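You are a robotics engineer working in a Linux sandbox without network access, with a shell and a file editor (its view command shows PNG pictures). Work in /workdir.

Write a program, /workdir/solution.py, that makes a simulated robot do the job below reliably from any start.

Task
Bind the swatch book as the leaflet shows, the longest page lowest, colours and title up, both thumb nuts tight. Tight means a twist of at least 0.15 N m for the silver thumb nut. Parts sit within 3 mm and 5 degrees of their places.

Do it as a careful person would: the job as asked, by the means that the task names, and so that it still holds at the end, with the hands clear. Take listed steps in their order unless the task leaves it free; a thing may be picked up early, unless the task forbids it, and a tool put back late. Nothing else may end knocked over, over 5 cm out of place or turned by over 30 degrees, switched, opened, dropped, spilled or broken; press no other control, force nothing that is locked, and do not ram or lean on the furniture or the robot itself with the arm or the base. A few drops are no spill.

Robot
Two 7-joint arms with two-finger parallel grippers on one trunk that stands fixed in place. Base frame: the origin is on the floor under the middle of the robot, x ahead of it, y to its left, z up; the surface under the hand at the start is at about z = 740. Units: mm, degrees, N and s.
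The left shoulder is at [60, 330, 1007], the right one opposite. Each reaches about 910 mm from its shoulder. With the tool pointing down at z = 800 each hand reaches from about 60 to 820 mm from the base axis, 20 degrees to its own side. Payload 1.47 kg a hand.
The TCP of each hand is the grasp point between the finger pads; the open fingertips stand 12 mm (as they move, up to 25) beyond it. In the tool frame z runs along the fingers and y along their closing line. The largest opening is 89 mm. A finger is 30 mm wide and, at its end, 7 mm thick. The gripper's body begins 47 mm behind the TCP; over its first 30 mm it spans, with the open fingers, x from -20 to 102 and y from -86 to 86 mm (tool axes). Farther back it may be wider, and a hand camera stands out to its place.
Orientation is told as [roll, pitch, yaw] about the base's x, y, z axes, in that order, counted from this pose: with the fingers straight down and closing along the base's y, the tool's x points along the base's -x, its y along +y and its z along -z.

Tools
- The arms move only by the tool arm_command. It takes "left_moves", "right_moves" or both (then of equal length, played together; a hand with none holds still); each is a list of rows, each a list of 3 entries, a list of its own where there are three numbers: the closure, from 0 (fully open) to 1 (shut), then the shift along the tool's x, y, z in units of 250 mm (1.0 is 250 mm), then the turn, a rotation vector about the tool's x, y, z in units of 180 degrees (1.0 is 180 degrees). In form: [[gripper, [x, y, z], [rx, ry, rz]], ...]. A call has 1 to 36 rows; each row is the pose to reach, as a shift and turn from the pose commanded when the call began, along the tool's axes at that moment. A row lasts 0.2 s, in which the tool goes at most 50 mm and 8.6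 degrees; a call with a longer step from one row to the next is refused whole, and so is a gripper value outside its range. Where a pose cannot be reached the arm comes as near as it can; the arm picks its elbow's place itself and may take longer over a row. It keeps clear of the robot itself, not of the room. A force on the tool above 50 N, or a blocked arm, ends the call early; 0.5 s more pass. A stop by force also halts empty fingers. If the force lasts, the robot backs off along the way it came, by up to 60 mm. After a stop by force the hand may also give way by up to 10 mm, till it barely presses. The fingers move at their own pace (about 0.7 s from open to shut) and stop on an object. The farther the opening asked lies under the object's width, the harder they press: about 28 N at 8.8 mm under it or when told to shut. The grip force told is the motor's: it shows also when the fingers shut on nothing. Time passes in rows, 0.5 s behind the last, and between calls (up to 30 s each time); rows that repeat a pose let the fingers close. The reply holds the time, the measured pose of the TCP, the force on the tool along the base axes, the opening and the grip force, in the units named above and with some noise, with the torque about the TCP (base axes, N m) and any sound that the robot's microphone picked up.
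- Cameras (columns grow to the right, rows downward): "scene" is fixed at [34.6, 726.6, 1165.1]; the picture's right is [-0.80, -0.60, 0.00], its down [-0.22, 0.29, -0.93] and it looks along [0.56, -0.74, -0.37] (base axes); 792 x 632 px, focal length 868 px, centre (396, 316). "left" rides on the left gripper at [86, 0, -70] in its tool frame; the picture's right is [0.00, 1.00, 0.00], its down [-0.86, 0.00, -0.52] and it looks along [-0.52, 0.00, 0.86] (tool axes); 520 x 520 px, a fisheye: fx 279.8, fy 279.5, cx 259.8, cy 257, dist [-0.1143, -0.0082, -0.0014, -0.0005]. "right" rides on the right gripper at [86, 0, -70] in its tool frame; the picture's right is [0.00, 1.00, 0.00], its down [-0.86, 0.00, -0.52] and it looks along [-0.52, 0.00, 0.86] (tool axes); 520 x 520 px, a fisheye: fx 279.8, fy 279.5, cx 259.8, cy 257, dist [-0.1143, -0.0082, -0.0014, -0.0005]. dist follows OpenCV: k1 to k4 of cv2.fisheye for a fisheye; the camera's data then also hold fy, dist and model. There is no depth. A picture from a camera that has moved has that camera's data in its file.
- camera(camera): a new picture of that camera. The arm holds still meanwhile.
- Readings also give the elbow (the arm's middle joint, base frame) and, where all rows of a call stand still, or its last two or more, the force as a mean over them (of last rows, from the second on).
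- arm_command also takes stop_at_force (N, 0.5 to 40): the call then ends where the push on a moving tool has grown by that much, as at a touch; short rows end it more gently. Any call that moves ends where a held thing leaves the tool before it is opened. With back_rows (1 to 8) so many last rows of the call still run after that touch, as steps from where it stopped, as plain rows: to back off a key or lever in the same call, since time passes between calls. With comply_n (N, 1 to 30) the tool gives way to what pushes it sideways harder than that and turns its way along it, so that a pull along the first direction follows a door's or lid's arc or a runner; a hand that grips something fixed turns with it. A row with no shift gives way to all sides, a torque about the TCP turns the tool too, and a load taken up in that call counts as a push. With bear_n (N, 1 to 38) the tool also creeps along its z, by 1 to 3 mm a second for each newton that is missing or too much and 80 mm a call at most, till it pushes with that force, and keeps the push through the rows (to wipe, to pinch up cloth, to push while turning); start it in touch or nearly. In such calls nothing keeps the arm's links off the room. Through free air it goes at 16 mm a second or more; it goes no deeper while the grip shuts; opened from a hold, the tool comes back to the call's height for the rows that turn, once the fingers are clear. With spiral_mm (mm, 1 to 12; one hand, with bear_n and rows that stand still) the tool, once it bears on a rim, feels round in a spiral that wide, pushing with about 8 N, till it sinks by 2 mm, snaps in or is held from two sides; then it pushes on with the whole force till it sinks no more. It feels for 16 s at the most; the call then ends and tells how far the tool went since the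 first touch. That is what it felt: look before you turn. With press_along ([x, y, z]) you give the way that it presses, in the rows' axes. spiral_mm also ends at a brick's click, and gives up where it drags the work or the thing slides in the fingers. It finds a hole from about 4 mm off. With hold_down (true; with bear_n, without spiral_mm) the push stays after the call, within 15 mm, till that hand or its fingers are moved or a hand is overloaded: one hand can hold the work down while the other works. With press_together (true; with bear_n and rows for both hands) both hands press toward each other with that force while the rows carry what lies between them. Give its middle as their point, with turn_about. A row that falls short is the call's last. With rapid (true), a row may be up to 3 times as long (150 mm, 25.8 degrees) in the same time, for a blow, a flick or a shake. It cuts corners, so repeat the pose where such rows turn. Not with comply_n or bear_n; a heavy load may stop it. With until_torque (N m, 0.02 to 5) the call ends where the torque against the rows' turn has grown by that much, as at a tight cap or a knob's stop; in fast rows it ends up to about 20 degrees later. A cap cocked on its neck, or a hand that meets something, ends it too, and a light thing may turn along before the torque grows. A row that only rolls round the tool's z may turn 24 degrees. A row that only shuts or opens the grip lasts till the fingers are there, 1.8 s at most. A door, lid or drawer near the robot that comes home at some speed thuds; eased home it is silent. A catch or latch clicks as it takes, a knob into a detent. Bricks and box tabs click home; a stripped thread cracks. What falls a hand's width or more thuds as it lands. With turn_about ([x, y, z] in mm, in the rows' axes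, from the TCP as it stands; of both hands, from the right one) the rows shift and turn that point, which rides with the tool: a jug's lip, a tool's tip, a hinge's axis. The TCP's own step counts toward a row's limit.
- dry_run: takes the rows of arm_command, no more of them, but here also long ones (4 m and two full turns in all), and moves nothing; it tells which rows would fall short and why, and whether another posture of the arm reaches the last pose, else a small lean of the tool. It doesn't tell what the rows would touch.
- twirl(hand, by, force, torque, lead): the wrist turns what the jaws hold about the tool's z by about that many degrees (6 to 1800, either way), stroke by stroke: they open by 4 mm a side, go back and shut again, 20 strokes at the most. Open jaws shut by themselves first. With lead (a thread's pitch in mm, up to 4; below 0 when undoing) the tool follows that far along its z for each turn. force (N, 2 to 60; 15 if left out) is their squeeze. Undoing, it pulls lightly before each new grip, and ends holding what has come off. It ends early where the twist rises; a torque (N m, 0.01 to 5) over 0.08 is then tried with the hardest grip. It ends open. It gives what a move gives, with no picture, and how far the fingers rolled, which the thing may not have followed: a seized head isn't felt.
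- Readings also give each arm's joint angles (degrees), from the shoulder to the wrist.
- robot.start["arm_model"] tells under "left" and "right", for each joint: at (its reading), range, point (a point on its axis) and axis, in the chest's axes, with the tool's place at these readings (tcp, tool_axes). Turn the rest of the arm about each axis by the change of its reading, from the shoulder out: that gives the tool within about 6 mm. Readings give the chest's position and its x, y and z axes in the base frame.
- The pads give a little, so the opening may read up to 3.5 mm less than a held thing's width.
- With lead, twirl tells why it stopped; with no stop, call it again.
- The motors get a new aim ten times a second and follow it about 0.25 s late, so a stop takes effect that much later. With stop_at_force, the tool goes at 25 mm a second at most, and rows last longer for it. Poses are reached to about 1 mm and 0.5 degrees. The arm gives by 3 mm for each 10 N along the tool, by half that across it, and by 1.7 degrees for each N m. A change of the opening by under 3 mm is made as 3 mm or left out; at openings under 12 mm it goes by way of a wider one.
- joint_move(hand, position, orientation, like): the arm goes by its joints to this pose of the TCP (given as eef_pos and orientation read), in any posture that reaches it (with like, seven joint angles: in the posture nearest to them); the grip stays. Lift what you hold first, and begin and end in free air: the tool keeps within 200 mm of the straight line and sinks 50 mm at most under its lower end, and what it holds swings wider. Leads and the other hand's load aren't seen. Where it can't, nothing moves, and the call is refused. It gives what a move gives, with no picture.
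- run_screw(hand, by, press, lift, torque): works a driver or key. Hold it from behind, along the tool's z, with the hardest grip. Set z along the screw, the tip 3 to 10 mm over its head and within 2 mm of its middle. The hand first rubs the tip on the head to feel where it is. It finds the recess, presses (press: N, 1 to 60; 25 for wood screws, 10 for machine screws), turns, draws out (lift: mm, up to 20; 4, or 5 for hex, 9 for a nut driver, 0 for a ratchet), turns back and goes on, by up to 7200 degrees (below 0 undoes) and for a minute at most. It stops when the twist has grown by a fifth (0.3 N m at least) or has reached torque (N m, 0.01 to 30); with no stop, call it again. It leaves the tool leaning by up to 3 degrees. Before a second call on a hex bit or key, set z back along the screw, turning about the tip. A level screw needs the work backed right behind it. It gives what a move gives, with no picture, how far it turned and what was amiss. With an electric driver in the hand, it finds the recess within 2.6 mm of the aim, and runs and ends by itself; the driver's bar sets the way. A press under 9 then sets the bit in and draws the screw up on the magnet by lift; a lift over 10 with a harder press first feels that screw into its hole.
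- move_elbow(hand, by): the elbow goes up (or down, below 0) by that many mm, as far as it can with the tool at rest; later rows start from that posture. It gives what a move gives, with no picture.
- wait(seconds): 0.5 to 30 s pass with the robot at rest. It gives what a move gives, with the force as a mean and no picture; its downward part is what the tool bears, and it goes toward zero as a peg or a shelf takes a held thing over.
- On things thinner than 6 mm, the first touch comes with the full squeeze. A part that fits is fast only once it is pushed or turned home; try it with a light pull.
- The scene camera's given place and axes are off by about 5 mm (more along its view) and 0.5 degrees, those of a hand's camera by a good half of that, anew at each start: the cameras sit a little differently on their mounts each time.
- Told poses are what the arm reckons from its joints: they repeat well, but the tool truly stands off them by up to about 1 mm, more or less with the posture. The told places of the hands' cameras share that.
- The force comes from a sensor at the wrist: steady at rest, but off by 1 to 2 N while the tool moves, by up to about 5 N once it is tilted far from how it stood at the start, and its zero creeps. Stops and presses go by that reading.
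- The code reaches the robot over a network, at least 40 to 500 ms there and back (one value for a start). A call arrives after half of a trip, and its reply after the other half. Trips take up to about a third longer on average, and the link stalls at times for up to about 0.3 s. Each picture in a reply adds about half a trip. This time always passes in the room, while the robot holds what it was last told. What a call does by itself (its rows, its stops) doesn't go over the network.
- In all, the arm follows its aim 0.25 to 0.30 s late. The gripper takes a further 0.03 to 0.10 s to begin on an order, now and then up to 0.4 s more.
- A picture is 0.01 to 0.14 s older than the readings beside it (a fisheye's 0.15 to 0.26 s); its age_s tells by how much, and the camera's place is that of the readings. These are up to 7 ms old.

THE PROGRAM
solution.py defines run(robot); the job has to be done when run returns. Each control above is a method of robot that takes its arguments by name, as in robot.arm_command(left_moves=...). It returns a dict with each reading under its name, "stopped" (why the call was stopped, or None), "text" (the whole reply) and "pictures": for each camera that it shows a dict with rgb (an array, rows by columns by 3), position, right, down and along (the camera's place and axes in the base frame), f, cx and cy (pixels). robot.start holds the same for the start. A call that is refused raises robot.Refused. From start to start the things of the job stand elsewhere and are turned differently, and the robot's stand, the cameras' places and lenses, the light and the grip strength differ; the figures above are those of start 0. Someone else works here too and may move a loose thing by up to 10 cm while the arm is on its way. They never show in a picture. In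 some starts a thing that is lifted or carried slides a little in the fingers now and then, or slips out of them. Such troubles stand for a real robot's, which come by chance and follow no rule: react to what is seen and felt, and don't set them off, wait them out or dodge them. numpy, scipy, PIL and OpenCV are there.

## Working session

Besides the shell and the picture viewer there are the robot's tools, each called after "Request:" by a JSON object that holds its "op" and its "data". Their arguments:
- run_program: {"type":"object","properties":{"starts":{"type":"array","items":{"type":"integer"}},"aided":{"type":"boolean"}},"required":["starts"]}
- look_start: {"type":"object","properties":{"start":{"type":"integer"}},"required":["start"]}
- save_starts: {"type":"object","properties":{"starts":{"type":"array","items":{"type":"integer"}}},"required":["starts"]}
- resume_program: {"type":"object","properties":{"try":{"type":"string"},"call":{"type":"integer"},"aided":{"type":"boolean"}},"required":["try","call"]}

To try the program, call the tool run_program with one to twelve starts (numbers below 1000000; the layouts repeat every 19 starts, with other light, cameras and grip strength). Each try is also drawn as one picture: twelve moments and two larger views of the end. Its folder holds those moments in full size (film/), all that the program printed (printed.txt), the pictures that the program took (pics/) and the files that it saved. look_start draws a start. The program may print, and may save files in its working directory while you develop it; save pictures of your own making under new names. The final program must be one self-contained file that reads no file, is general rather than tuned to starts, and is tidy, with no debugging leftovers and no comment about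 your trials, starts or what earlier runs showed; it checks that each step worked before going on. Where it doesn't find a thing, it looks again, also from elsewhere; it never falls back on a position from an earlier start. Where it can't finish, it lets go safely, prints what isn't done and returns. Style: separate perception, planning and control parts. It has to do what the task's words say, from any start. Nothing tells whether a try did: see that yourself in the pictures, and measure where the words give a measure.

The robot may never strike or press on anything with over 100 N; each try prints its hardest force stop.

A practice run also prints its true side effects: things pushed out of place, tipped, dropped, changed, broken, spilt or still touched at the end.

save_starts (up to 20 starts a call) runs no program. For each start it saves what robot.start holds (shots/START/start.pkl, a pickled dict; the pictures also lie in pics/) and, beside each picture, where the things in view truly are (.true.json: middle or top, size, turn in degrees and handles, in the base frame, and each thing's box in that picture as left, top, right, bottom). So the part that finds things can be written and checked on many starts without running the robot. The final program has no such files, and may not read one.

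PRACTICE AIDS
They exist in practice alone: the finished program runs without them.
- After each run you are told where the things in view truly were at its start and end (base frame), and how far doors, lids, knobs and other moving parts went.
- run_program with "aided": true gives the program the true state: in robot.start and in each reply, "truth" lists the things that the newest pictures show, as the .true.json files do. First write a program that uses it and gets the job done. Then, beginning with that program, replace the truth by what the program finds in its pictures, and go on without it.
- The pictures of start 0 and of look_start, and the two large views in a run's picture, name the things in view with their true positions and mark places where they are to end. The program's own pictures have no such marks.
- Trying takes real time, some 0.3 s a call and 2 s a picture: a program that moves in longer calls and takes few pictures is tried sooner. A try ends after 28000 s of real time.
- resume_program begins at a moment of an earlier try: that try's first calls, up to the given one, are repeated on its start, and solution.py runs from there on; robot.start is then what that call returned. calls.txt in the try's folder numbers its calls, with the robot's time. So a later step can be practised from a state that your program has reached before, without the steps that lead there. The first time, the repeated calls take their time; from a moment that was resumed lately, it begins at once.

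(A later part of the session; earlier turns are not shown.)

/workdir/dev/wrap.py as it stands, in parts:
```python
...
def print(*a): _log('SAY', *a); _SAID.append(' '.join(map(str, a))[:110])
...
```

View /workdir/runs/040_start615/film.png

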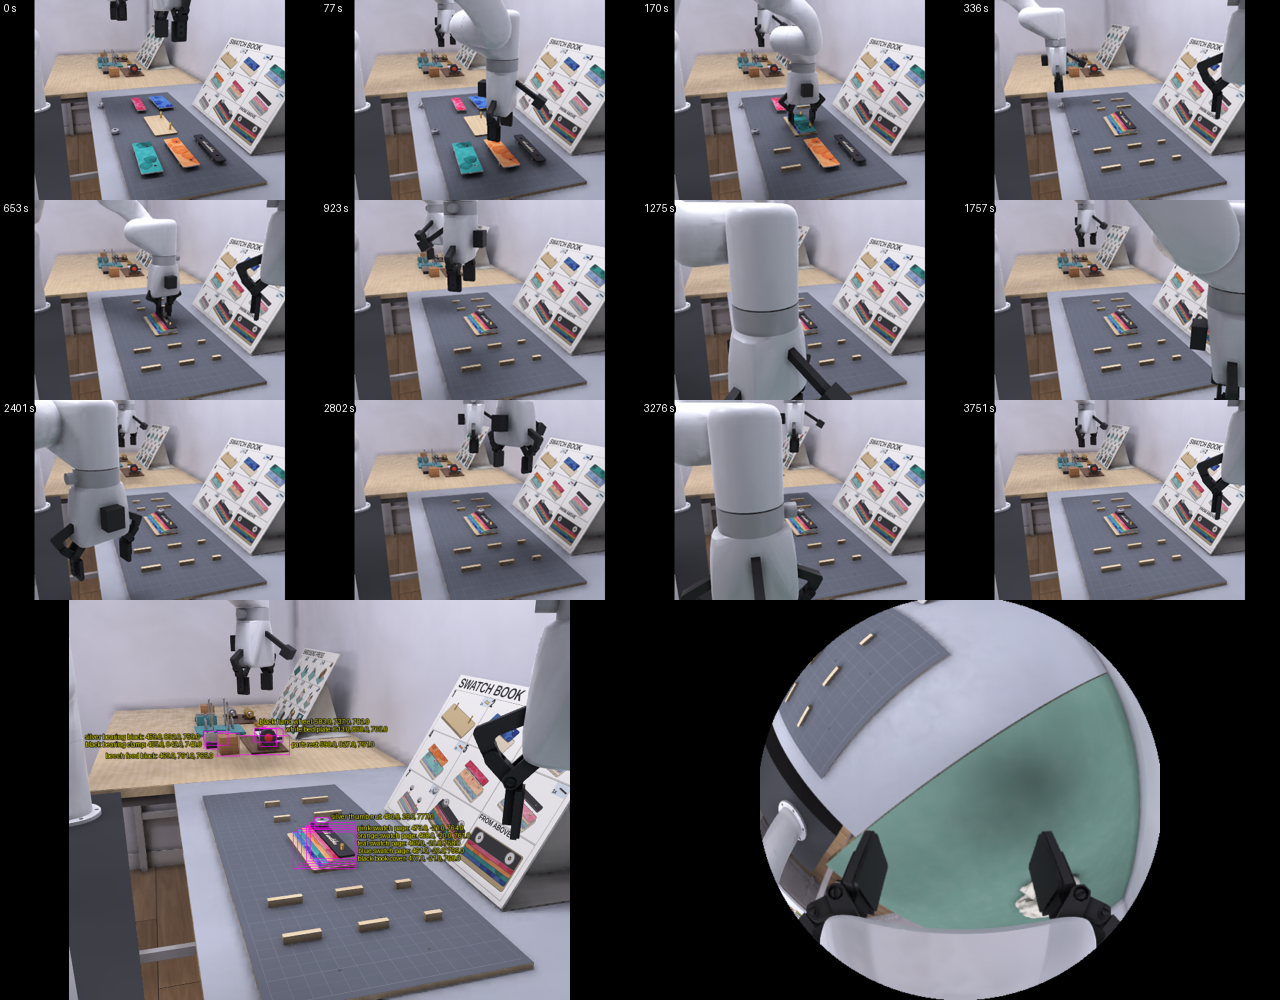

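```bash
cd /workdir/runs/040_start615 && ls && grep -n "twirl" calls.txt | head -20; sed -n 1,3p calls.txt | cut -c1-300; cat /workdir/dev/fin.py; ls pics | wc -l
```

```text
calls.txt
film
film.png
pics
printed.txt
solution.py
302:302 456.6 s twirl
424:424 682.2 s twirl
426:426 694.2 s twirl
428:428 706.6 s twirl
430:430 719.0 s twirl
432:432 731.4 s twirl
434:434 744.1 s twirl
436:436 756.6 s twirl
438:438 769.1 s twirl
440:440 781.5 s twirl
442:442 793.5 s twirl
444:444 806.1 s twirl
446:446 818.5 s twirl
448:448 830.5 s twirl
450:450 842.9 s twirl
452:452 855.0 s twirl
454:454 874.5 s twirl
456:456 891.2 s twirl
1 3.3 s joint_move
2 6.2 s joint_move
3 7.7 s arm_command
from rp import *
import json
st=pickle.load(open('/workdir/shots/0/start.pkl','rb'))
def _mount(h):
    tool=Pose(Rotation.from_euler('xyz',st[h+'_orientation'],degrees=True).as_matrix()@DOWN,st[h+'_eef_pos'])
    return tool.inv()@camera_pose(st['pictures'][h])
def fview(run,name,width=88.8):
    d=glob.glob(f'/workdir/runs/{run}*')[0]+'/pics/'+name
    p=json.load(open(d+'.json')); p['rgb']=cv2.imread(d+'.png')[...,::-1]
    tool=camera_pose(p)@_mount(name.split('_')[1]).inv()
    return View(p,Pose(),np.ones(3,np.float32),tool,gripper_boxes(tool,width))
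902
```

```bash
cd /workdir/runs/040_start615 && sed -n 215,330p calls.txt | tr '\n' ';'; ls pics | grep png | sed -n 30,75p | tr '\n' ' '; ls film; cat pics/$(ls pics | grep json | sed -n 40p)
```

```text
215 304.2 s camera;216 307.9 s arm_command;217 309.4 s arm_command;218 310.4 s arm_command;219 310.5 s camera;220 313.3 s arm_command;221 314.3 s arm_command;222 314.5 s camera;223 321.0 s arm_command;224 323.2 s arm_command;225 324.2 s arm_command;226 325.1 s arm_command;227 325.3 s camera;228 328.1 s arm_command;229 329.0 s arm_command;230 329.2 s camera;231 335.8 s arm_command;232 337.5 s arm_command;233 338.4 s arm_command;234 338.6 s camera;235 345.4 s arm_command;236 346.3 s arm_command;237 346.5 s camera;238 349.3 s arm_command;239 350.2 s arm_command;240 350.4 s camera;241 356.9 s arm_command;242 358.6 s arm_command;243 359.6 s arm_command;244 359.7 s camera;245 363.9 s arm_command;246 365.4 s arm_command;247 366.9 s arm_command;248 367.9 s arm_command;249 371.8 s arm_command;250 372.7 s arm_command;251 373.8 s arm_command;252 374.9 s arm_command;253 376.9 s arm_command;254 378.4 s arm_command;255 381.5 s arm_command;256 382.8 s arm_command;257 386.8 s arm_command;258 387.9 s arm_command;259 389.4 s arm_command;260 392.5 s arm_command;261 393.4 s arm_command;262 394.3 s arm_command;263 394.5 s camera;264 397.3 s arm_command;265 398.2 s arm_command;266 398.4 s camera;267 401.2 s arm_command;268 402.1 s arm_command;269 402.2 s camera;270 405.5 s arm_command;271 408.0 s arm_command;272 409.1 s arm_command;273 413.1 s arm_command;274 414.0 s arm_command;275 415.1 s arm_command;276 416.6 s arm_command;277 421.4 s arm_command;278 423.1 s arm_command;279 427.0 s arm_command;280 427.9 s arm_command;281 428.1 s camera;282 429.3 s arm_command;283 430.4 s arm_command;284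 431.3 s arm_command;285 431.5 s camera;286 432.5 s arm_command;287 433.5 s arm_command;288 434.4 s arm_command;289 435.3 s arm_command;290 436.2 s arm_command;291 437.1 s arm_command;292 439.6 s arm_command;293 440.5 s arm_command;294 440.6 s camera;295 442.7 s arm_command;296 445.6 s arm_command;297 446.7 s arm_command;298 450.4 s arm_command;299 452.1 s arm_command;300 453.2 s arm_command;301 454.1 s arm_command;302 456.6 s twirl;303 458.0 s arm_command;304 462.8 s arm_command;305 464.1 s arm_command;306 465.0 s arm_command;307 468.2 s arm_command;308 470.7 s joint_move;309 473.2 s joint_move;310 476.1 s arm_command;311 478.2 s arm_command;312 480.0 s arm_command;313 480.1 s camera;314 482.8 s arm_command;315 483.7 s arm_command;316 483.8 s camera;317 488.1 s arm_command;318 489.0 s arm_command;319 489.1 s camera;320 492.9 s arm_command;321 496.2 s arm_command;322 497.1 s arm_command;323 497.3 s camera;324 500.1 s arm_command;325 502.0 s joint_move;326 504.4 s joint_move;327 507.3 s arm_command;328 509.6 s arm_command;329 510.5 s arm_command;330 510.7 s camera;1024_right.png 1027_right.png 1031_right.png 1034_right.png 1037_right.png 1041_right.png 1044_right.png 1047_left.png 1051_right.png 1054_right.png 1058_right.png 1061_right.png 1064_right.png 1069_right.png 1072_left.png 1076_right.png 1080_right.png 1083_right.png 1087_right.png 1090_right.png 1093_right.png 1097_right.png 1101_right.png 1104_right.png 1108_right.png 1116_right.png 111_left.png 1120_right.png 1123_left.png 1126_left.png 1129_right.png 1133_right.png 1136_right.png 1140_right.png 1143_right.png 1146_right.png 1150_right.png 1157_right.png 1160_right.png 1163_left.png 1166_left.png 1169_right.png 116_right.png 1173_right.png 1177_right.png 1181_right.png 00_0s.png
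01_77s.png
02_170s.png
03_336s.png
04_653s.png
05_923s.png
06_1275s.png
07_1757s.png
08_2401s.png
09_2802s.png
10_3276s.png
11_3751s.png
{"position": [473.1, -597.9, 903.5], "right": [-0.9669, -0.2552, -0.0003], "down": [-0.2187, 0.8279, 0.5165], "along": [-0.1316, 0.4994, -0.8562], "f": 279.8, "cx": 259.8, "cy": 257.0, "fy": 279.5, "dist": [-0.1143, -0.0082, -0.0014, -0.0005], "model": "fisheye", "age_s": 0.204}
```

```bash
cd /workdir/runs/040_start615 && ls pics | grep png | awk -F_ '$1>=225 && $1<=345' | sort -n | tr '\n' ' '; cat > /workdir/dev/mont.py <<'E'
import sys,glob,cv2,numpy as np
run,lo,hi=sys.argv[1],int(sys.argv[2]),int(sys.argv[3])
crop=[int(v) for v in sys.argv[4].split(',')] if len(sys.argv)>4 else [0,0,520,520]
size=int(sys.argv[5]) if len(sys.argv)>5 else 400
d=glob.glob(f'/workdir/runs/{run}*')[0]+'/pics/'
fs=sorted([f for f in glob.glob(d+'*.png') if lo<=int(f.split('/')[-1].split('_')[0])<=hi],key=lambda f:int(f.split('/')[-1].split('_')[0]))
ims=[]
for f in fs:
    im=cv2.imread(f)[crop[1]:crop[3],crop[0]:crop[2]]
    im=cv2.resize(im,(size,int(size*im.shape[0]/im.shape[1])),interpolation=cv2.INTER_CUBIC)
    cv2.putText(im,f.split('/')[-1][:-4],(4,16),0,0.55,(0,255,255),2); ims.append(im)
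n=max(1,1600//size); n=min(n,len(ims))
while len(ims)%n: ims.append(np.zeros_like(ims[0]))
cv2.imwrite('/tmp/m.png',np.vstack([np.hstack(ims[i:i+n]) for i in range(0,len(ims),n)]))
E
python3 /workdir/dev/mont.py 040_start615 225 325
```

```text
227_right.png 238_right.png 242_left.png 246_left.png 249_right.png 253_right.png 257_right.png 262_left.png 265_left.png 270_left.png 273_left.png 276_left.png 281_left.png 301_left.png 305_left.png 308_left.png 321_left.png 325_left.png 334_left.png 
```

View /tmp/m.png

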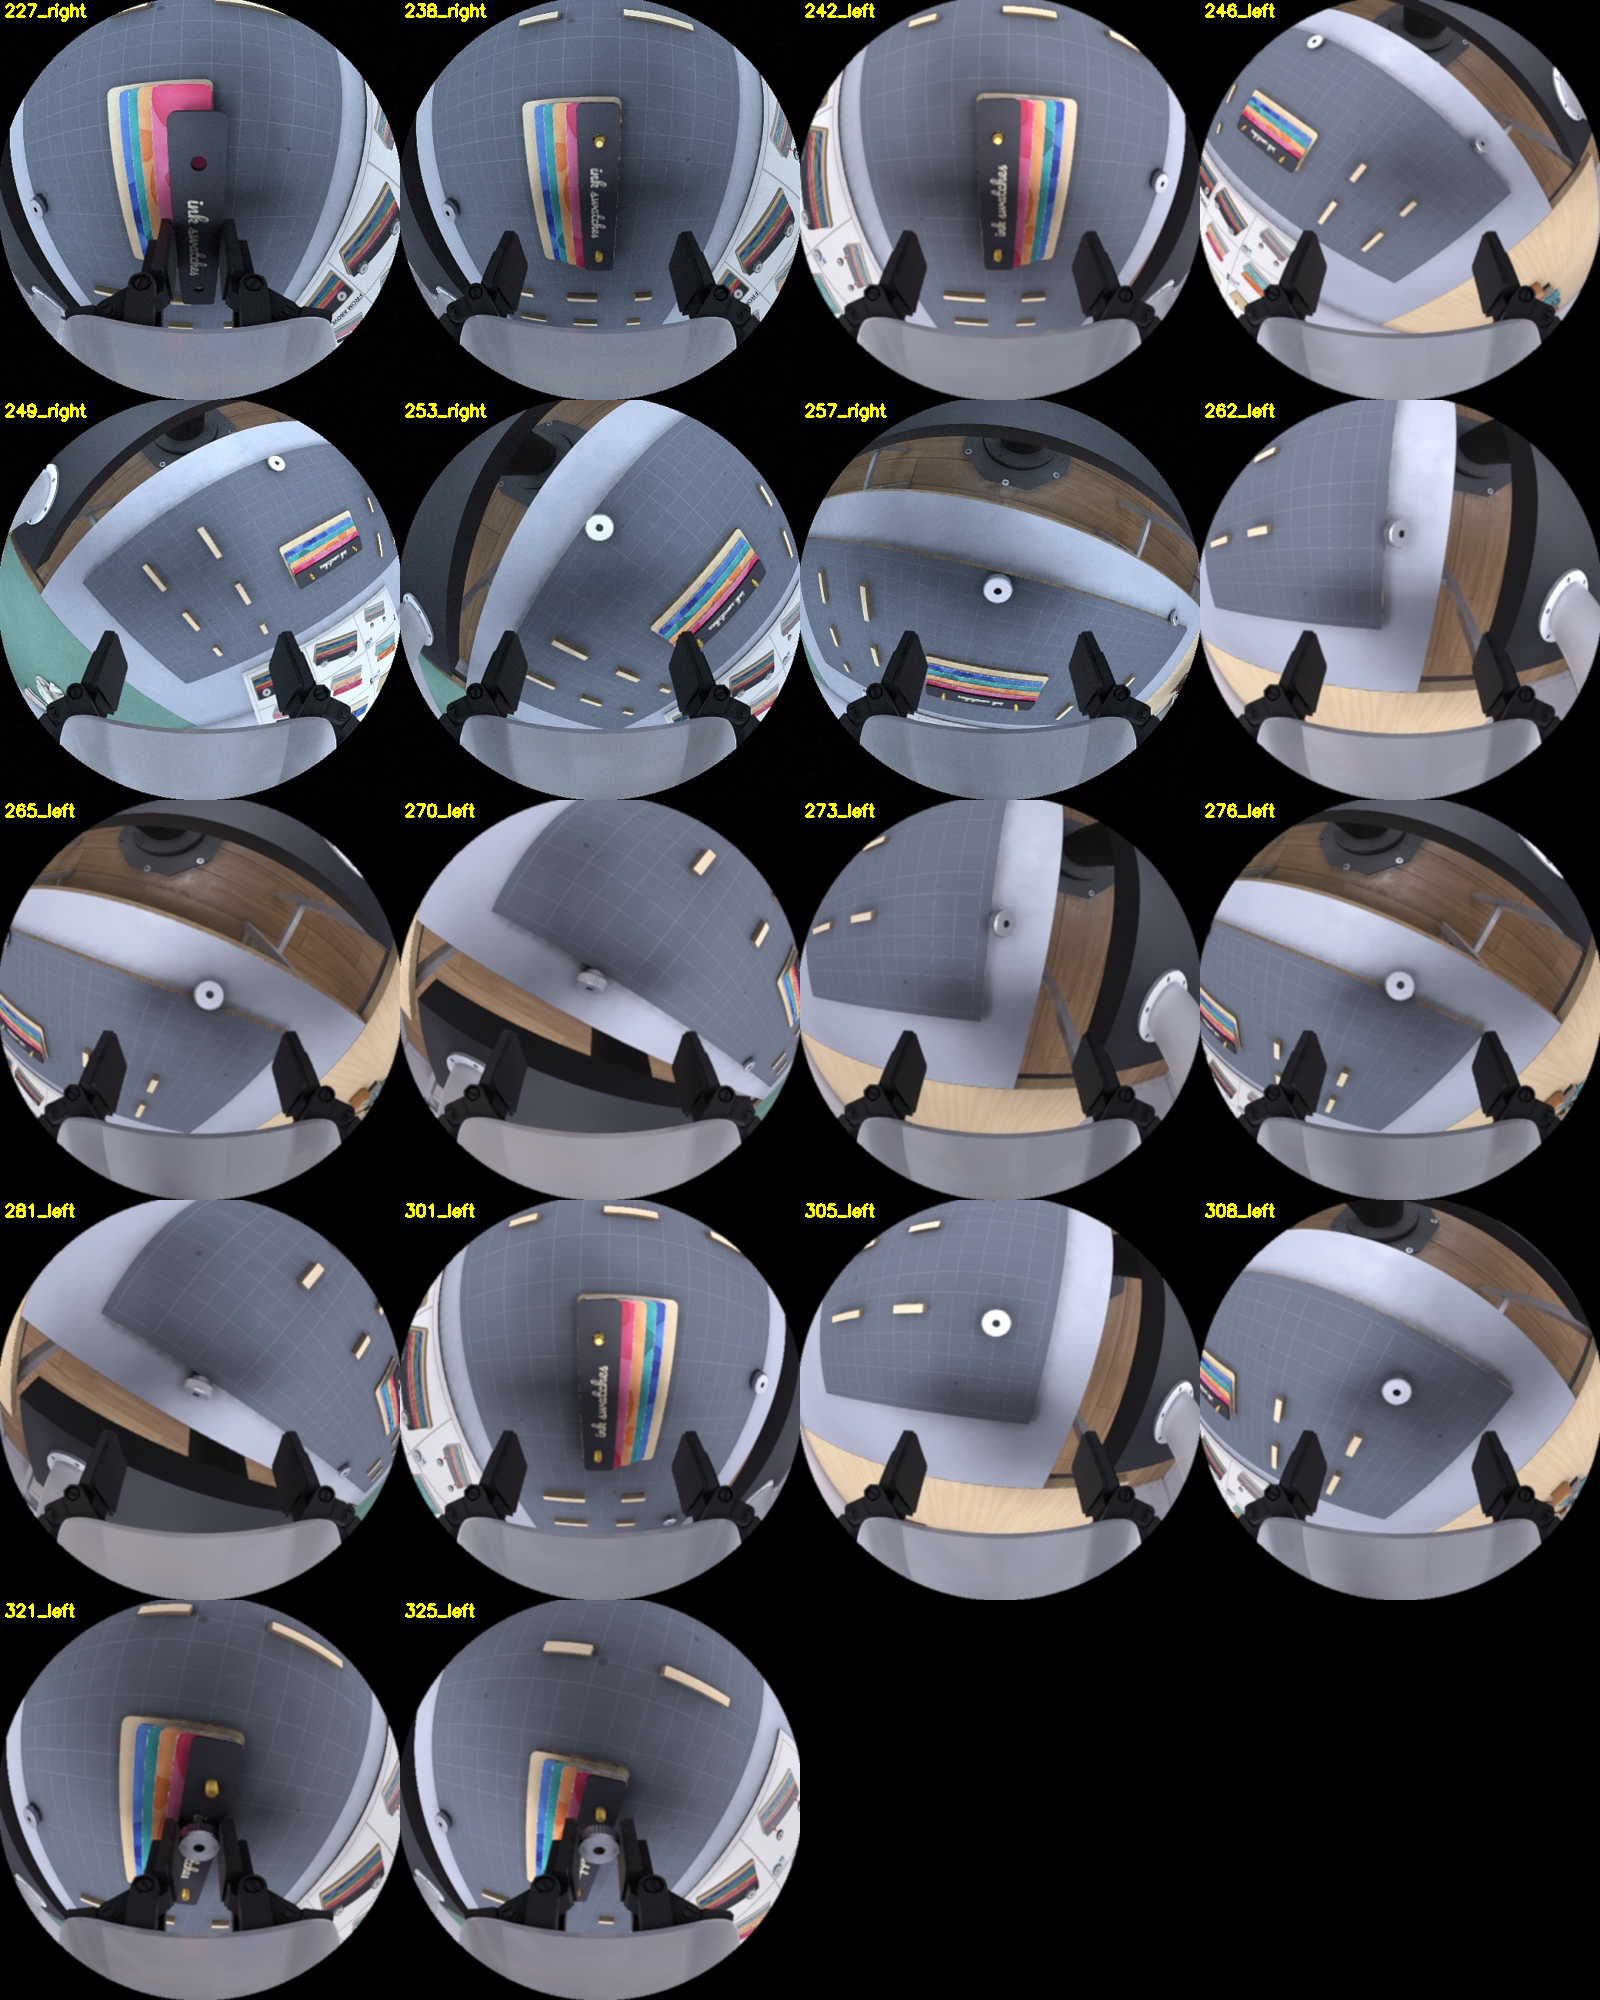

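```bash
python3 /workdir/dev/mont.py 040_start615 326 385 0,0,520,520 520
```

```text
(no output)
```

View /tmp/m.png

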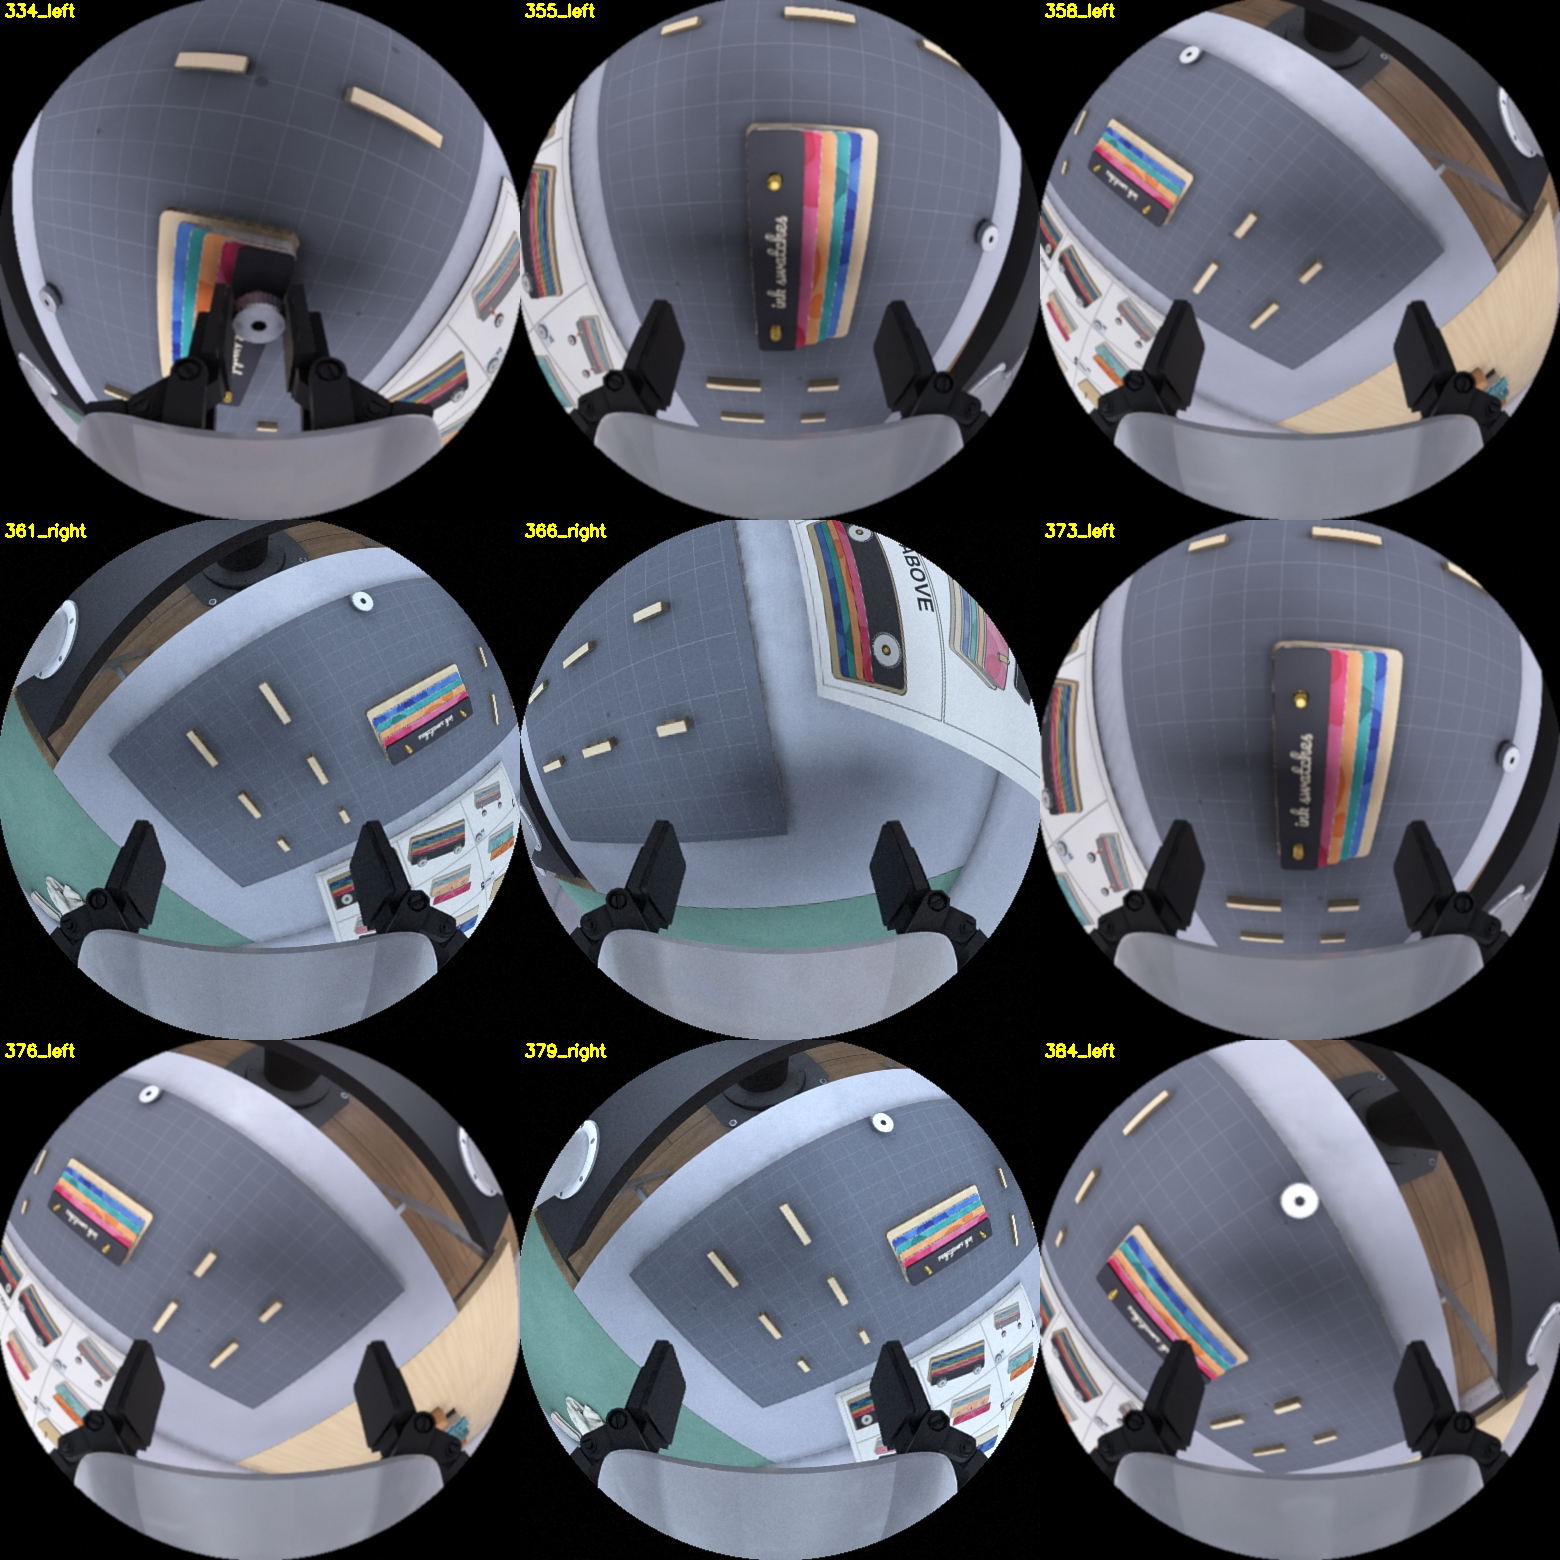

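```bash
cd /workdir/runs/040_start615/pics && for f in 321 325 334; do cut -c1-150 ${f}_left.json; echo; done; grep -n "POST_TIP\|POST_HEIGHT\|TWIRL_OPENING" /workdir/dev/p0_geometry.py /workdir/dev/p2_planning.py; cd /workdir/dev; cat wrap.py | head -90
```

```text
{"position": [467.5, 79.4, 869.1], "right": [0.9948, 0.1023, -0.0018], "down": [0.0887, -0.8527, 0.5149], "along": [0.051, -0.5123, -0.8573], "f": 279

{"position": [464.2, 110.8, 890.1], "right": [0.9877, 0.1566, 0.0074], "down": [0.1302, -0.8455, 0.5178], "along": [0.0873, -0.5104, -0.8555], "f": 27

{"position": [466.2, 113.6, 875.1], "right": [0.9877, 0.1564, -0.0046], "down": [0.1359, -0.8427, 0.5209], "along": [0.0776, -0.5152, -0.8536], "f": 2

/workdir/dev/p0_geometry.py:150:POST_SPAN, POST_HEIGHT, POST_RADIUS, HOLE_RADIUS = 100.0, 25.0, 3.0, 3.7
/workdir/dev/p0_geometry.py:153:POST_TIP = 3.0  # the unthreaded end of a post, which a nut slips over
/workdir/dev/p2_planning.py:8:CARRY_Z = BOARD_Z + BACK.thickness + POST_HEIGHT + 12  # the lowest point of a hand or its load on the way
/workdir/dev/p2_planning.py:11:TWIRL_OPENING = NUT.width + 12
/workdir/dev/p2_planning.py:27:    return BACK.holes()[post] + POST_HEIGHT * Z


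# ---------------- development wrapper ----------------
import pickle as _pk, time as _time, traceback as _tb, sys as _sys
_T0 = _time.time(); _LOG = None; _PICS = []; _SAID = []
def _r(v, n=1): return np.round(np.asarray(v, float), n).tolist()
def _p(p): return f"{_r(p.t)} yaw {p.yaw:.1f} tilt {p.tilt:.1f}"
def _log(*a):
    _LOG.write(' '.join(str(x) for x in a) + '\n'); _LOG.flush()
def _who():
    f = _sys._getframe(2); names = []
    while f and len(names) < 6:
        if f.f_code.co_name not in ('play', 'call', '<lambda>', 'attempt', 'bind', 'run', 'traced', '_who', '<module>', '_run_code', '_run_module_as_main', '_test'): names.append(f.f_code.co_name)
        f = f.f_back
        if f and f.f_code.co_name == 'attempt': break
    return '<'.join(names)
_CAP = 2400
class _Cap(Exception): pass
class _Proxy:
    def __init__(s, r): s._r = r; s.start = r.start; s.Refused = r.Refused; s.n = 0; s.t = 0
    def __getattr__(s, name):
        def call(**k):
            try: rep = getattr(s._r, name)(**k)
            except s.Refused as e: _log('REFUSED', name, e, _who()); raise
            s.n += 1
            if s.t > _CAP: raise _Cap()
            if name == 'camera':
                _PICS.append((s.n, k['camera'], _who(), rep['pictures'][k['camera']], rep.get('truth')))
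                _log(f"#{s.n} PIC {len(_PICS)-1} {k['camera']} {_who()}")
            elif name not in ('dry_run', 'wait'):
                h = k.get('hand') or ('left' if 'left_moves' in k else 'right'); s.t = rep['time']
                extra = {a: b for a, b in k.items() if not a.endswith('moves') and a != 'hand'}
                _log(f"#{s.n} t{rep['time']}/{_time.time()-_T0:.0f} {h[0]} {name if name!='arm_command' else len(k[h+'_moves'])} {_who()} pos {rep[h+'_eef_pos']} rpy {rep[h+'_orientation']} w {rep[h+'_width']} F {rep[h+'_force']} J {[int(j) for j in rep[h+'_joint angles']]}",
                     extra if name == 'arm_command' and extra else '', ('STOP ' + rep['stopped'][:110]) if rep['stopped'] else '',
                     ('rolled %s T %s' % (rep.get('fingers rolled'), rep[h+'_torque'])) if name == 'twirl' else '',
                     *['HEARD ' + l for l in rep['text'].split('\n') if any(w in l for w in ('sound', 'heard', 'thud', 'crack', 'click'))])
            return rep
        return call
def _trace(name, show):
    fn = globals()[name]
    def traced(*a, **k):
        t0 = _time.process_time(); out = fn(*a, **k); who = _sys._getframe(1).f_code.co_name
        if who not in ('<listcomp>', '<genexpr>', 'best_plate_fit', 'search_plate', 'best_nut_fit', 'search_board', 'fit_held_nut'):
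            _log(f'   = {name}<{who}', show(a, out), f'{_time.process_time()-t0:.1f}s')
        return out
    globals()[name] = traced
def _f(f): return 'None' if f is None else f"{_p(f.pose)} out {f.outline:.2f} marks {f.marks:.2f} n {f.count} doubt {_r(f.doubt, 2)}"
_trace('fit_plate', lambda a, o: a[1].name + ' ' + _f(o) + f' moved {_r(o.pose.t - a[2].t)}')
_trace('fit_nut', lambda a, o: _f(o) + f' moved {_r(o.pose.t - a[1].t)}')
_trace('fit_held_nut', lambda a, o: _f(o) + f' held {_r(a[0].tool.inv() @ o.pose.t)}')
_trace('best_plate_fit', lambda a, o: a[1].name + ' ' + _f(o))
_trace('search_plate', lambda a, o: a[1].name + ' ' + _f(o))
_trace('search_board', lambda a, o: o and _p(o))
_trace('best_nut_fit', lambda a, o: _f(o))
_trace('upright_nuts', lambda a, o: [_r(p[:2], 0) for p in o])
_trace('small_things', lambda a, o: [_r(p[:2], 0) for p in o])
_trace('fit_camera_mount', lambda a, o: f"{_r(o[0].t)} {_r(Rotation.from_matrix(o[0].R).as_rotvec(degrees=True), 2)} {_p(o[1])} {o[2]:.2f}")
_print = print
def print(*a): _log('SAY', *a); _SAID.append(' '.join(map(str, a))[:110])
_run = run
def run(robot):
    global _LOG
    _LOG = open('log.txt', 'w'); proxy = _Proxy(robot); _PICS.clear(); _SAID.clear()
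    try: (globals().get('_test') or _run)(proxy)
    except _Cap: _print('CAP')
    except Exception: _log(_tb.format_exc()); _print(_tb.format_exc()[-700:])
    _pk.dump(_PICS, open('pics.pkl', 'wb')); _print(' | '.join(_SAID).replace('To tighten the ', '').replace('To thread the ', '')[-400:], f'[{proxy.n} calls, {proxy.t} s, real {_time.time()-_T0:.0f}]')
```

```bash
cd /workdir/dev; grep -n "^def \|^class " p0_geometry.py p1_perception.py p2_planning.py | tr '\n' ';' ; echo; sed -n '/^def plan_nut_carry/,$p' p2_planning.py; sed -n '/^def fit_held_nut/,/^def /p' p1_perception.py; grep -n "NUT = \|class Nut" -A12 p0_geometry.py | head -70
```

```text
p0_geometry.py:23:def unit(v):;p0_geometry.py:27:def turn(axis, degrees):;p0_geometry.py:31:def heading(v):;p0_geometry.py:35:def wrapped(degrees):;p0_geometry.py:39:def angle_between(a, b):;p0_geometry.py:43:def shortest_turn(a, b):;p0_geometry.py:48:class Pose:;p0_geometry.py:92:class Box:;p0_geometry.py:121:class Part:;p0_geometry.py:161:def lying(part, pose):;p0_geometry.py:166:def finger_reach(opening):;p0_geometry.py:172:def hand_boxes(tool, opening):;p0_geometry.py:177:def gripper_boxes(tool, opening):;p1_perception.py:29:def camera_pose(picture):;p1_perception.py:35:def balanced(rgb, gains):;p1_perception.py:40:def look_map(rgb, look):;p1_perception.py:53:class View:;p1_perception.py:101:def sample(image, pixels):;p1_perception.py:106:def grid(pose, length, width, step):;p1_perception.py:112:def pattern_scores(view, pattern, step, pose, reach):;p1_perception.py:118:def best_shift(scores, step):;p1_perception.py:126:def parabola_top(before, top, after):;p1_perception.py:135:class Contour:;p1_perception.py:153:def circle(count):;p1_perception.py:158:def plate_contour(plate, eye):;p1_perception.py:184:def nut_hides(eye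, points):;p1_perception.py:192:def nut_contour(eye):;p1_perception.py:213:class Matches:;p1_perception.py:226:def match_edges(view, look, contour, pose, reach, weakest):;p1_perception.py:248:def match_title(view, pose, reach):;p1_perception.py:262:def match_plate(view, plate, pose, reach, blockers=()):;p1_perception.py:271:def match_nut(view, pose, reach):;p1_perception.py:277:def robust_solve(misses, weights, start, sigma, scale, rounds=3):;p1_perception.py:290:class Fit:;p1_perception.py:305:def fit_edges(views, match, guess, sigma, first_reach):;p1_perception.py:328:def fit_plate(views, plate, guess, sigma=FREE, reach=5.0, blockers=()):;p1_perception.py:334:def fit_nut(views, guess, sigma, reach=2.0):;p1_perception.py:338:def fit_camera_mount(views, plate, guess):;p1_perception.py:363:def merged_values(views, look, points):;p1_perception.py:374:def peaks(scores, apart, count):;p1_perception.py:380:def plate_scores(values, plate, yaw, step):;p1_perception.py:396:def plate_candidates(views, plate, area, size, count=3):;p1_perception.py:406:def has_colour(views, plate, pose):;p1_perception.py:417:def post_contrast(views, pose):;p1_perception.py:429:def best_plate_fit(views, plate, guesses, sigma=FREE):;p1_perception.py:441:def leanings(pose):;p1_perception.py:447:def nut_pattern(radius):;p1_perception.py:453:def clear_sight(view, points, margin, blockers=()):;p1_perception.py:459:def upright_nuts(views, area, size, count):;p1_perception.py:469:def small_things(views, area, size, known, count):;p1_perception.py:481:def doubled(directions):;p1_perception.py:487:class NutScorer:;p1_perception.py:509:def tint(views, points):;p1_perception.py:515:def nut_likeness(views, fit):;p1_perception.py:520:def nut_fit_near(views, near, others):;p1_perception.py:536:def best_nut_fit(views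, near, others):;p1_perception.py:544:def settled_nut(views, pose):;p1_perception.py:554:def fit_held_nut(view, guess):;p1_perception.py:563:def fit_held_plate(view, plate, guess):;p1_perception.py:574:def search_plate(views, plate, area, size, leaning=False):;p1_perception.py:584:def search_board(views, area):;p2_planning.py:15:def seat(leaf):;p2_planning.py:21:def nut_seat(post):;p2_planning.py:26:def post_top(post):;p2_planning.py:30:def is_seated(leaf, pose, book):;p2_planning.py:36:class Bench:;p2_planning.py:103:class Load:;p2_planning.py:125:class Push:;p2_planning.py:131:def lowest_point(boxes):;p2_planning.py:135:def clearance(boxes, obstacles):;p2_planning.py:140:def lean_of(tool):;p2_planning.py:144:def yaw_of(tool):;p2_planning.py:148:def upright_tool(point, yaw):;p2_planning.py:152:def pinch(part, depth, yaw=0.0, along=0.0):;p2_planning.py:157:def opening_for(part, tool):;p2_planning.py:162:def finger_sink(part, tool):;p2_planning.py:169:class Reach:;p2_planning.py:213:def path(start, target, yaw_change, step):;p2_planning.py:222:def nut_grips(pose):;p2_planning.py:235:def plate_grips(plate, pose):;p2_planning.py:244:def alike(grip, other):;p2_planning.py:248:def plan_grip(reach, bench, part, pose, shift=0 * X):;p2_planning.py:264:def fingertips_at(reach, point, yaw, lean=np.eye(3)):;p2_planning.py:270:def topples(reach, leaf, pose):;p2_planning.py:280:def slides(reach, leaf, pose, shift):;p2_planning.py:290:def push_risk(reach, bench, leaf, pose, push):;p2_planning.py:301:def plan_push(reach, bench, leaf, pose):;p2_planning.py:313:def plan_look(bench, tool):;p2_planning.py:320:def plan_way_inward(bench, tool, load):;p2_planning.py:331:def free_spots(bench, part, without):;p2_planning.py:341:def book_in_reach(reaches, book, slack):;p2_planning.py:348:def plan_work_place(reaches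, bench):;p2_planning.py:355:def plan_rest(reaches, bench, load):;p2_planning.py:373:def plan_release(reach, bench, load, spot):;p2_planning.py:391:def plan_sighting(book, held, ahead):;p2_planning.py:398:def plan_laying(reach, book, leaf, held, rise):;p2_planning.py:404:def plan_nut_carry(reach, held, foot):;p2_planning.py:410:def plan_stroke(reach, book, post, height):;p2_planning.py:415:def plan_hold(reach, book):;
def plan_nut_carry(reach, held, foot):
    """The tool pose, wound up for a stroke, that has the foot of the held nut at a point."""
    tool = reach.wound(foot, TWIRL_WINDING)
    return tool.moved(foot - tool @ held @ (-NUT.thickness * Z))


def plan_stroke(reach, book, post, height):
    """The tool pose, wound up for a stroke, at a nut that stands so high above its seat."""
    return reach.wound(book @ nut_seat(post) @ pinch(NUT, 9.5 - height).t, TWIRL_WINDING)


def plan_hold(reach, book):
    """The shut fingers, leaned away from the other hand, on the front steps at their end of the book."""
    lean = turn(Y, -32 * reach.side)
    tip = np.array([-52.0 * reach.side, -20.0, seat(PAGES[2]).t[2] - 11])
    return book @ upright_tool(tip + finger_reach(0) * Z, -90).turned(lean, tip)
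def fit_held_nut(view, guess):
    """The nut between the fingers, or None. One view doesn't tell how deep it sits, so that stays as guessed."""
    face = Pose(view.tool.R @ DOWN, guess.t)
    _, shift = best_shift(pattern_scores(view, nut_pattern(8), 1.0, face, (12, 3)), 1.0)
    square, tilted = (fit_nut([view], face @ Pose(t=shift), (3, 3, 0.05, 0.1, tilt, 0.1), 3) for tilt in (0.1, 8))
    fit = tilted if angle_between(tilted.pose.R[:, 2], face.R[:, 2]) > 4.5 else square
    return fit if fit.marks >= 0.7 else None


def fit_held_plate(view, plate, guess):
149:NUT = Part("thumb nut", "light", 24.0, 14.0, length=24.0)
150-POST_SPAN, POST_HEIGHT, POST_RADIUS, HOLE_RADIUS = 100.0, 25.0, 3.0, 3.7
151-NUT_DISC, NUT_CHAMFER, NUT_PITCH = 9.0, 1.0, 1.0  # a nut is a knurled disc on a narrower boss
152-BOSS_RADIUS, BORE_RADIUS = 7.0, 3.1
153-POST_TIP = 3.0  # the unthreaded end of a post, which a nut slips over
154-RAIL_HEIGHT, RAIL_SPAN = 11.0, 90.0
155-TABLE_Z = 740.0
156-BOARD_Z = TABLE_Z + BOARD.thickness
157-
158-MAX_OPENING, FINGERTIP = 88.8, 7.0
159-
160-
161-def lying(part, pose):
```

```bash
cd /workdir && cat > solution.py <<'E'
def run(robot):
    s = robot.start
    for k in s:
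        if k.startswith(('left_','right_')) and 'elbow' not in k: print(k, s[k], end='; ')
    print(s.get('stopped'), [l for l in s['text'].split('\n') if not l.startswith(('left','right','chest'))])
    for cam in ('left','scene'):
        rep = robot.camera(camera=cam)
        print(cam, [(t['name'][-5:], t['centre'], t['yaw'], t['tilt'], t['foot_top_z']) for t in rep['truth'] if any(w in t['name'] for w in ('nut','back','cover'))])
E
```

```text
(no output)
```

Request:
{"op": "resume_program", "data": {"try": "040_start615", "call": 293, "aided": true}}

```text
start 615: the program ran to its end; ended at 441 s after 2 calls; force stops 0; side effects: book nut0 is still touched; picture: runs/041_start615/film.png
truly, at the start (base frame, mm): blue swatch page middle [534.0, 173.0, 760.0], turned -92.0 degrees; teal swatch page middle [348.0, -214.0, 760.0], turned -97.0 degrees; orange swatch page middle [438.0, -221.0, 760.0], turned -93.0 degrees; pink swatch page middle [444.0, 180.0, 760.0], turned -96.0 degrees; black book cover middle [518.0, -227.0, 761.0], turned -95.0 degrees; silver thumb nut middle [310.0, 245.0, 750.0], turned 119.0 degrees; silver thumb nut middle [308.0, -29.0, 755.0], turned -154.0 degrees; swatch book back middle [455.0, -21.0, 763.0], turned -94.0 degrees; grey project board middle [448.0, -21.0, 749.0], turned -94.0 degrees; swatch book leaflet middle [732.0, -78.0, 873.0], turned -96.0 degrees
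truly, at the end (base frame, mm): blue swatch page middle [458.0, -22.0, 755.0], turned -94.0 degrees; teal swatch page middle [462.0, -22.0, 758.0], turned -94.0 degrees; orange swatch page middle [466.0, -22.0, 761.0], turned -94.0 degrees; pink swatch page middle [470.0, -23.0, 764.0], turned -95.0 degrees; black book cover middle [474.0, -23.0, 768.0], turned -94.0 degrees; silver thumb nut middle [479.0, 29.0, 786.0], turned -66.0 degrees; silver thumb nut middle [308.0, -29.0, 755.0], turned -154.0 degrees; swatch book back middle [454.0, -22.0, 763.0], turned -94.0 degrees; grey project board middle [448.0, -21.0, 749.0], turned -94.0 degrees; swatch book leaflet middle [732.0, -78.0, 873.0], turned -96.0 degrees
left_eef_pos [479.0, 28.9, 806.1]; left_orientation [-0.3, -0.2, -81.0]; left_force [0.5, 0.5, 0.5]; left_mean force [0.32, 0.39, 0.47]; left_torque [-0.07, 0.08, 0.0]; left_width 23.2; left_gripper_force 24.4; left_joint angles [27.5, 21.9, 8.5, 117.2, -4.2, 41.3, 137.5]; right_eef_pos [490.6, -499.0, 958.1]; right_orientation [0.0, -0.5, -131.3]; right_force [-0.2, -0.5, 0.2]; right_mean force [-0.17, -0.54, 0.28]; right_torque [0.07, -0.02, -0.01]; right_width 88.8; right_gripper_force 0.1; right_joint angles [-12.1, -0.6, -9.1, 119.1, -0.6, 61.7, -69.6]; None ['time: 440.5']
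left [('cover', [474.0, -23.0, 768.0], -94.0, 0, [766.0, 770.0]), ('b nut', [479.0, 29.0, 786.0], -66.0, 0, [778.0, 793.0]), ('b nut', [308.0, -29.0, 755.0], -154.0, 0, [748.0, 762.0]), (' back', [454.0, -22.0, 763.0], -94.0, 0, [748.0, 779.0])]
scene [('cover', [474.0, -23.0, 768.0], -94.0, 0, [766.0, 770.0]), ('b nut', [479.0, 29.0, 786.0], -66.0, 0, [778.0, 793.0]), ('b nut', [308.0, -29.0, 755.0], -154.0, 0, [748.0, 762.0]), (' back', [454.0, -22.0, 763.0], -94.0, 0, [748.0, 779.0])]
```

Request:
{"op": "resume_program", "data": {"try": "040_start615", "call": 280, "aided": true}}

```text
start 615: the program ran to its end; ended at 428 s after 2 calls; force stops 0; side effects: book nut0 is still touched; picture: runs/042_start615/film.png
truly, at the start (base frame, mm): blue swatch page middle [534.0, 173.0, 760.0], turned -92.0 degrees; teal swatch page middle [348.0, -214.0, 760.0], turned -97.0 degrees; orange swatch page middle [438.0, -221.0, 760.0], turned -93.0 degrees; pink swatch page middle [444.0, 180.0, 760.0], turned -96.0 degrees; black book cover middle [518.0, -227.0, 761.0], turned -95.0 degrees; silver thumb nut middle [310.0, 245.0, 750.0], turned 119.0 degrees; silver thumb nut middle [308.0, -29.0, 755.0], turned -154.0 degrees; swatch book back middle [455.0, -21.0, 763.0], turned -94.0 degrees; grey project board middle [448.0, -21.0, 749.0], turned -94.0 degrees; swatch book leaflet middle [732.0, -78.0, 873.0], turned -96.0 degrees
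truly, at the end (base frame, mm): blue swatch page middle [458.0, -22.0, 755.0], turned -94.0 degrees; teal swatch page middle [462.0, -22.0, 758.0], turned -94.0 degrees; orange swatch page middle [466.0, -22.0, 761.0], turned -94.0 degrees; pink swatch page middle [470.0, -23.0, 764.0], turned -95.0 degrees; black book cover middle [474.0, -23.0, 768.0], turned -94.0 degrees; silver thumb nut middle [475.0, -5.0, 777.0], turned -70.0 degrees; silver thumb nut middle [308.0, -29.0, 755.0], turned -154.0 degrees; swatch book back middle [454.0, -22.0, 763.0], turned -94.0 degrees; grey project board middle [448.0, -21.0, 749.0], turned -94.0 degrees; swatch book leaflet middle [732.0, -78.0, 873.0], turned -96.0 degrees
left_eef_pos [475.7, -5.6, 799.5]; left_orientation [-0.2, 0.2, -84.1]; left_force [0.8, -0.1, 0.4]; left_mean force [0.75, -0.07, 0.35]; left_torque [0.01, 0.13, 0.0]; left_width 23.2; left_gripper_force 24.9; left_joint angles [29.9, 25.6, 9.7, 112.7, -6.2, 42.4, 139.0]; right_eef_pos [490.6, -499.0, 958.1]; right_orientation [0.0, -0.5, -131.3]; right_force [-0.2, -0.6, 0.4]; right_mean force [-0.18, -0.59, 0.37]; right_torque [0.09, -0.03, -0.01]; right_width 88.8; right_gripper_force 0.1; right_joint angles [-12.1, -0.6, -9.1, 119.1, -0.6, 61.7, -69.6]; None ['time: 427.9']
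left [('cover', [474.0, -23.0, 768.0], -94.0, 0, [766.0, 770.0]), ('b nut', [475.0, -5.0, 777.0], -70.0, 0, [770.0, 784.0]), ('b nut', [308.0, -29.0, 755.0], -154.0, 0, [748.0, 762.0]), (' back', [454.0, -22.0, 763.0], -94.0, 0, [748.0, 779.0])]
scene [('cover', [474.0, -23.0, 768.0], -94.0, 0, [766.0, 770.0]), ('b nut', [475.0, -5.0, 777.0], -70.0, 0, [770.0, 784.0]), ('b nut', [308.0, -29.0, 755.0], -154.0, 0, [748.0, 762.0]), (' back', [454.0, -22.0, 763.0], -94.0, 0, [748.0, 779.0])]
```

```bash
python3 /workdir/dev/mont.py 040_start615 321 334 190,250,330,390 530
```

```text
(no output)
```

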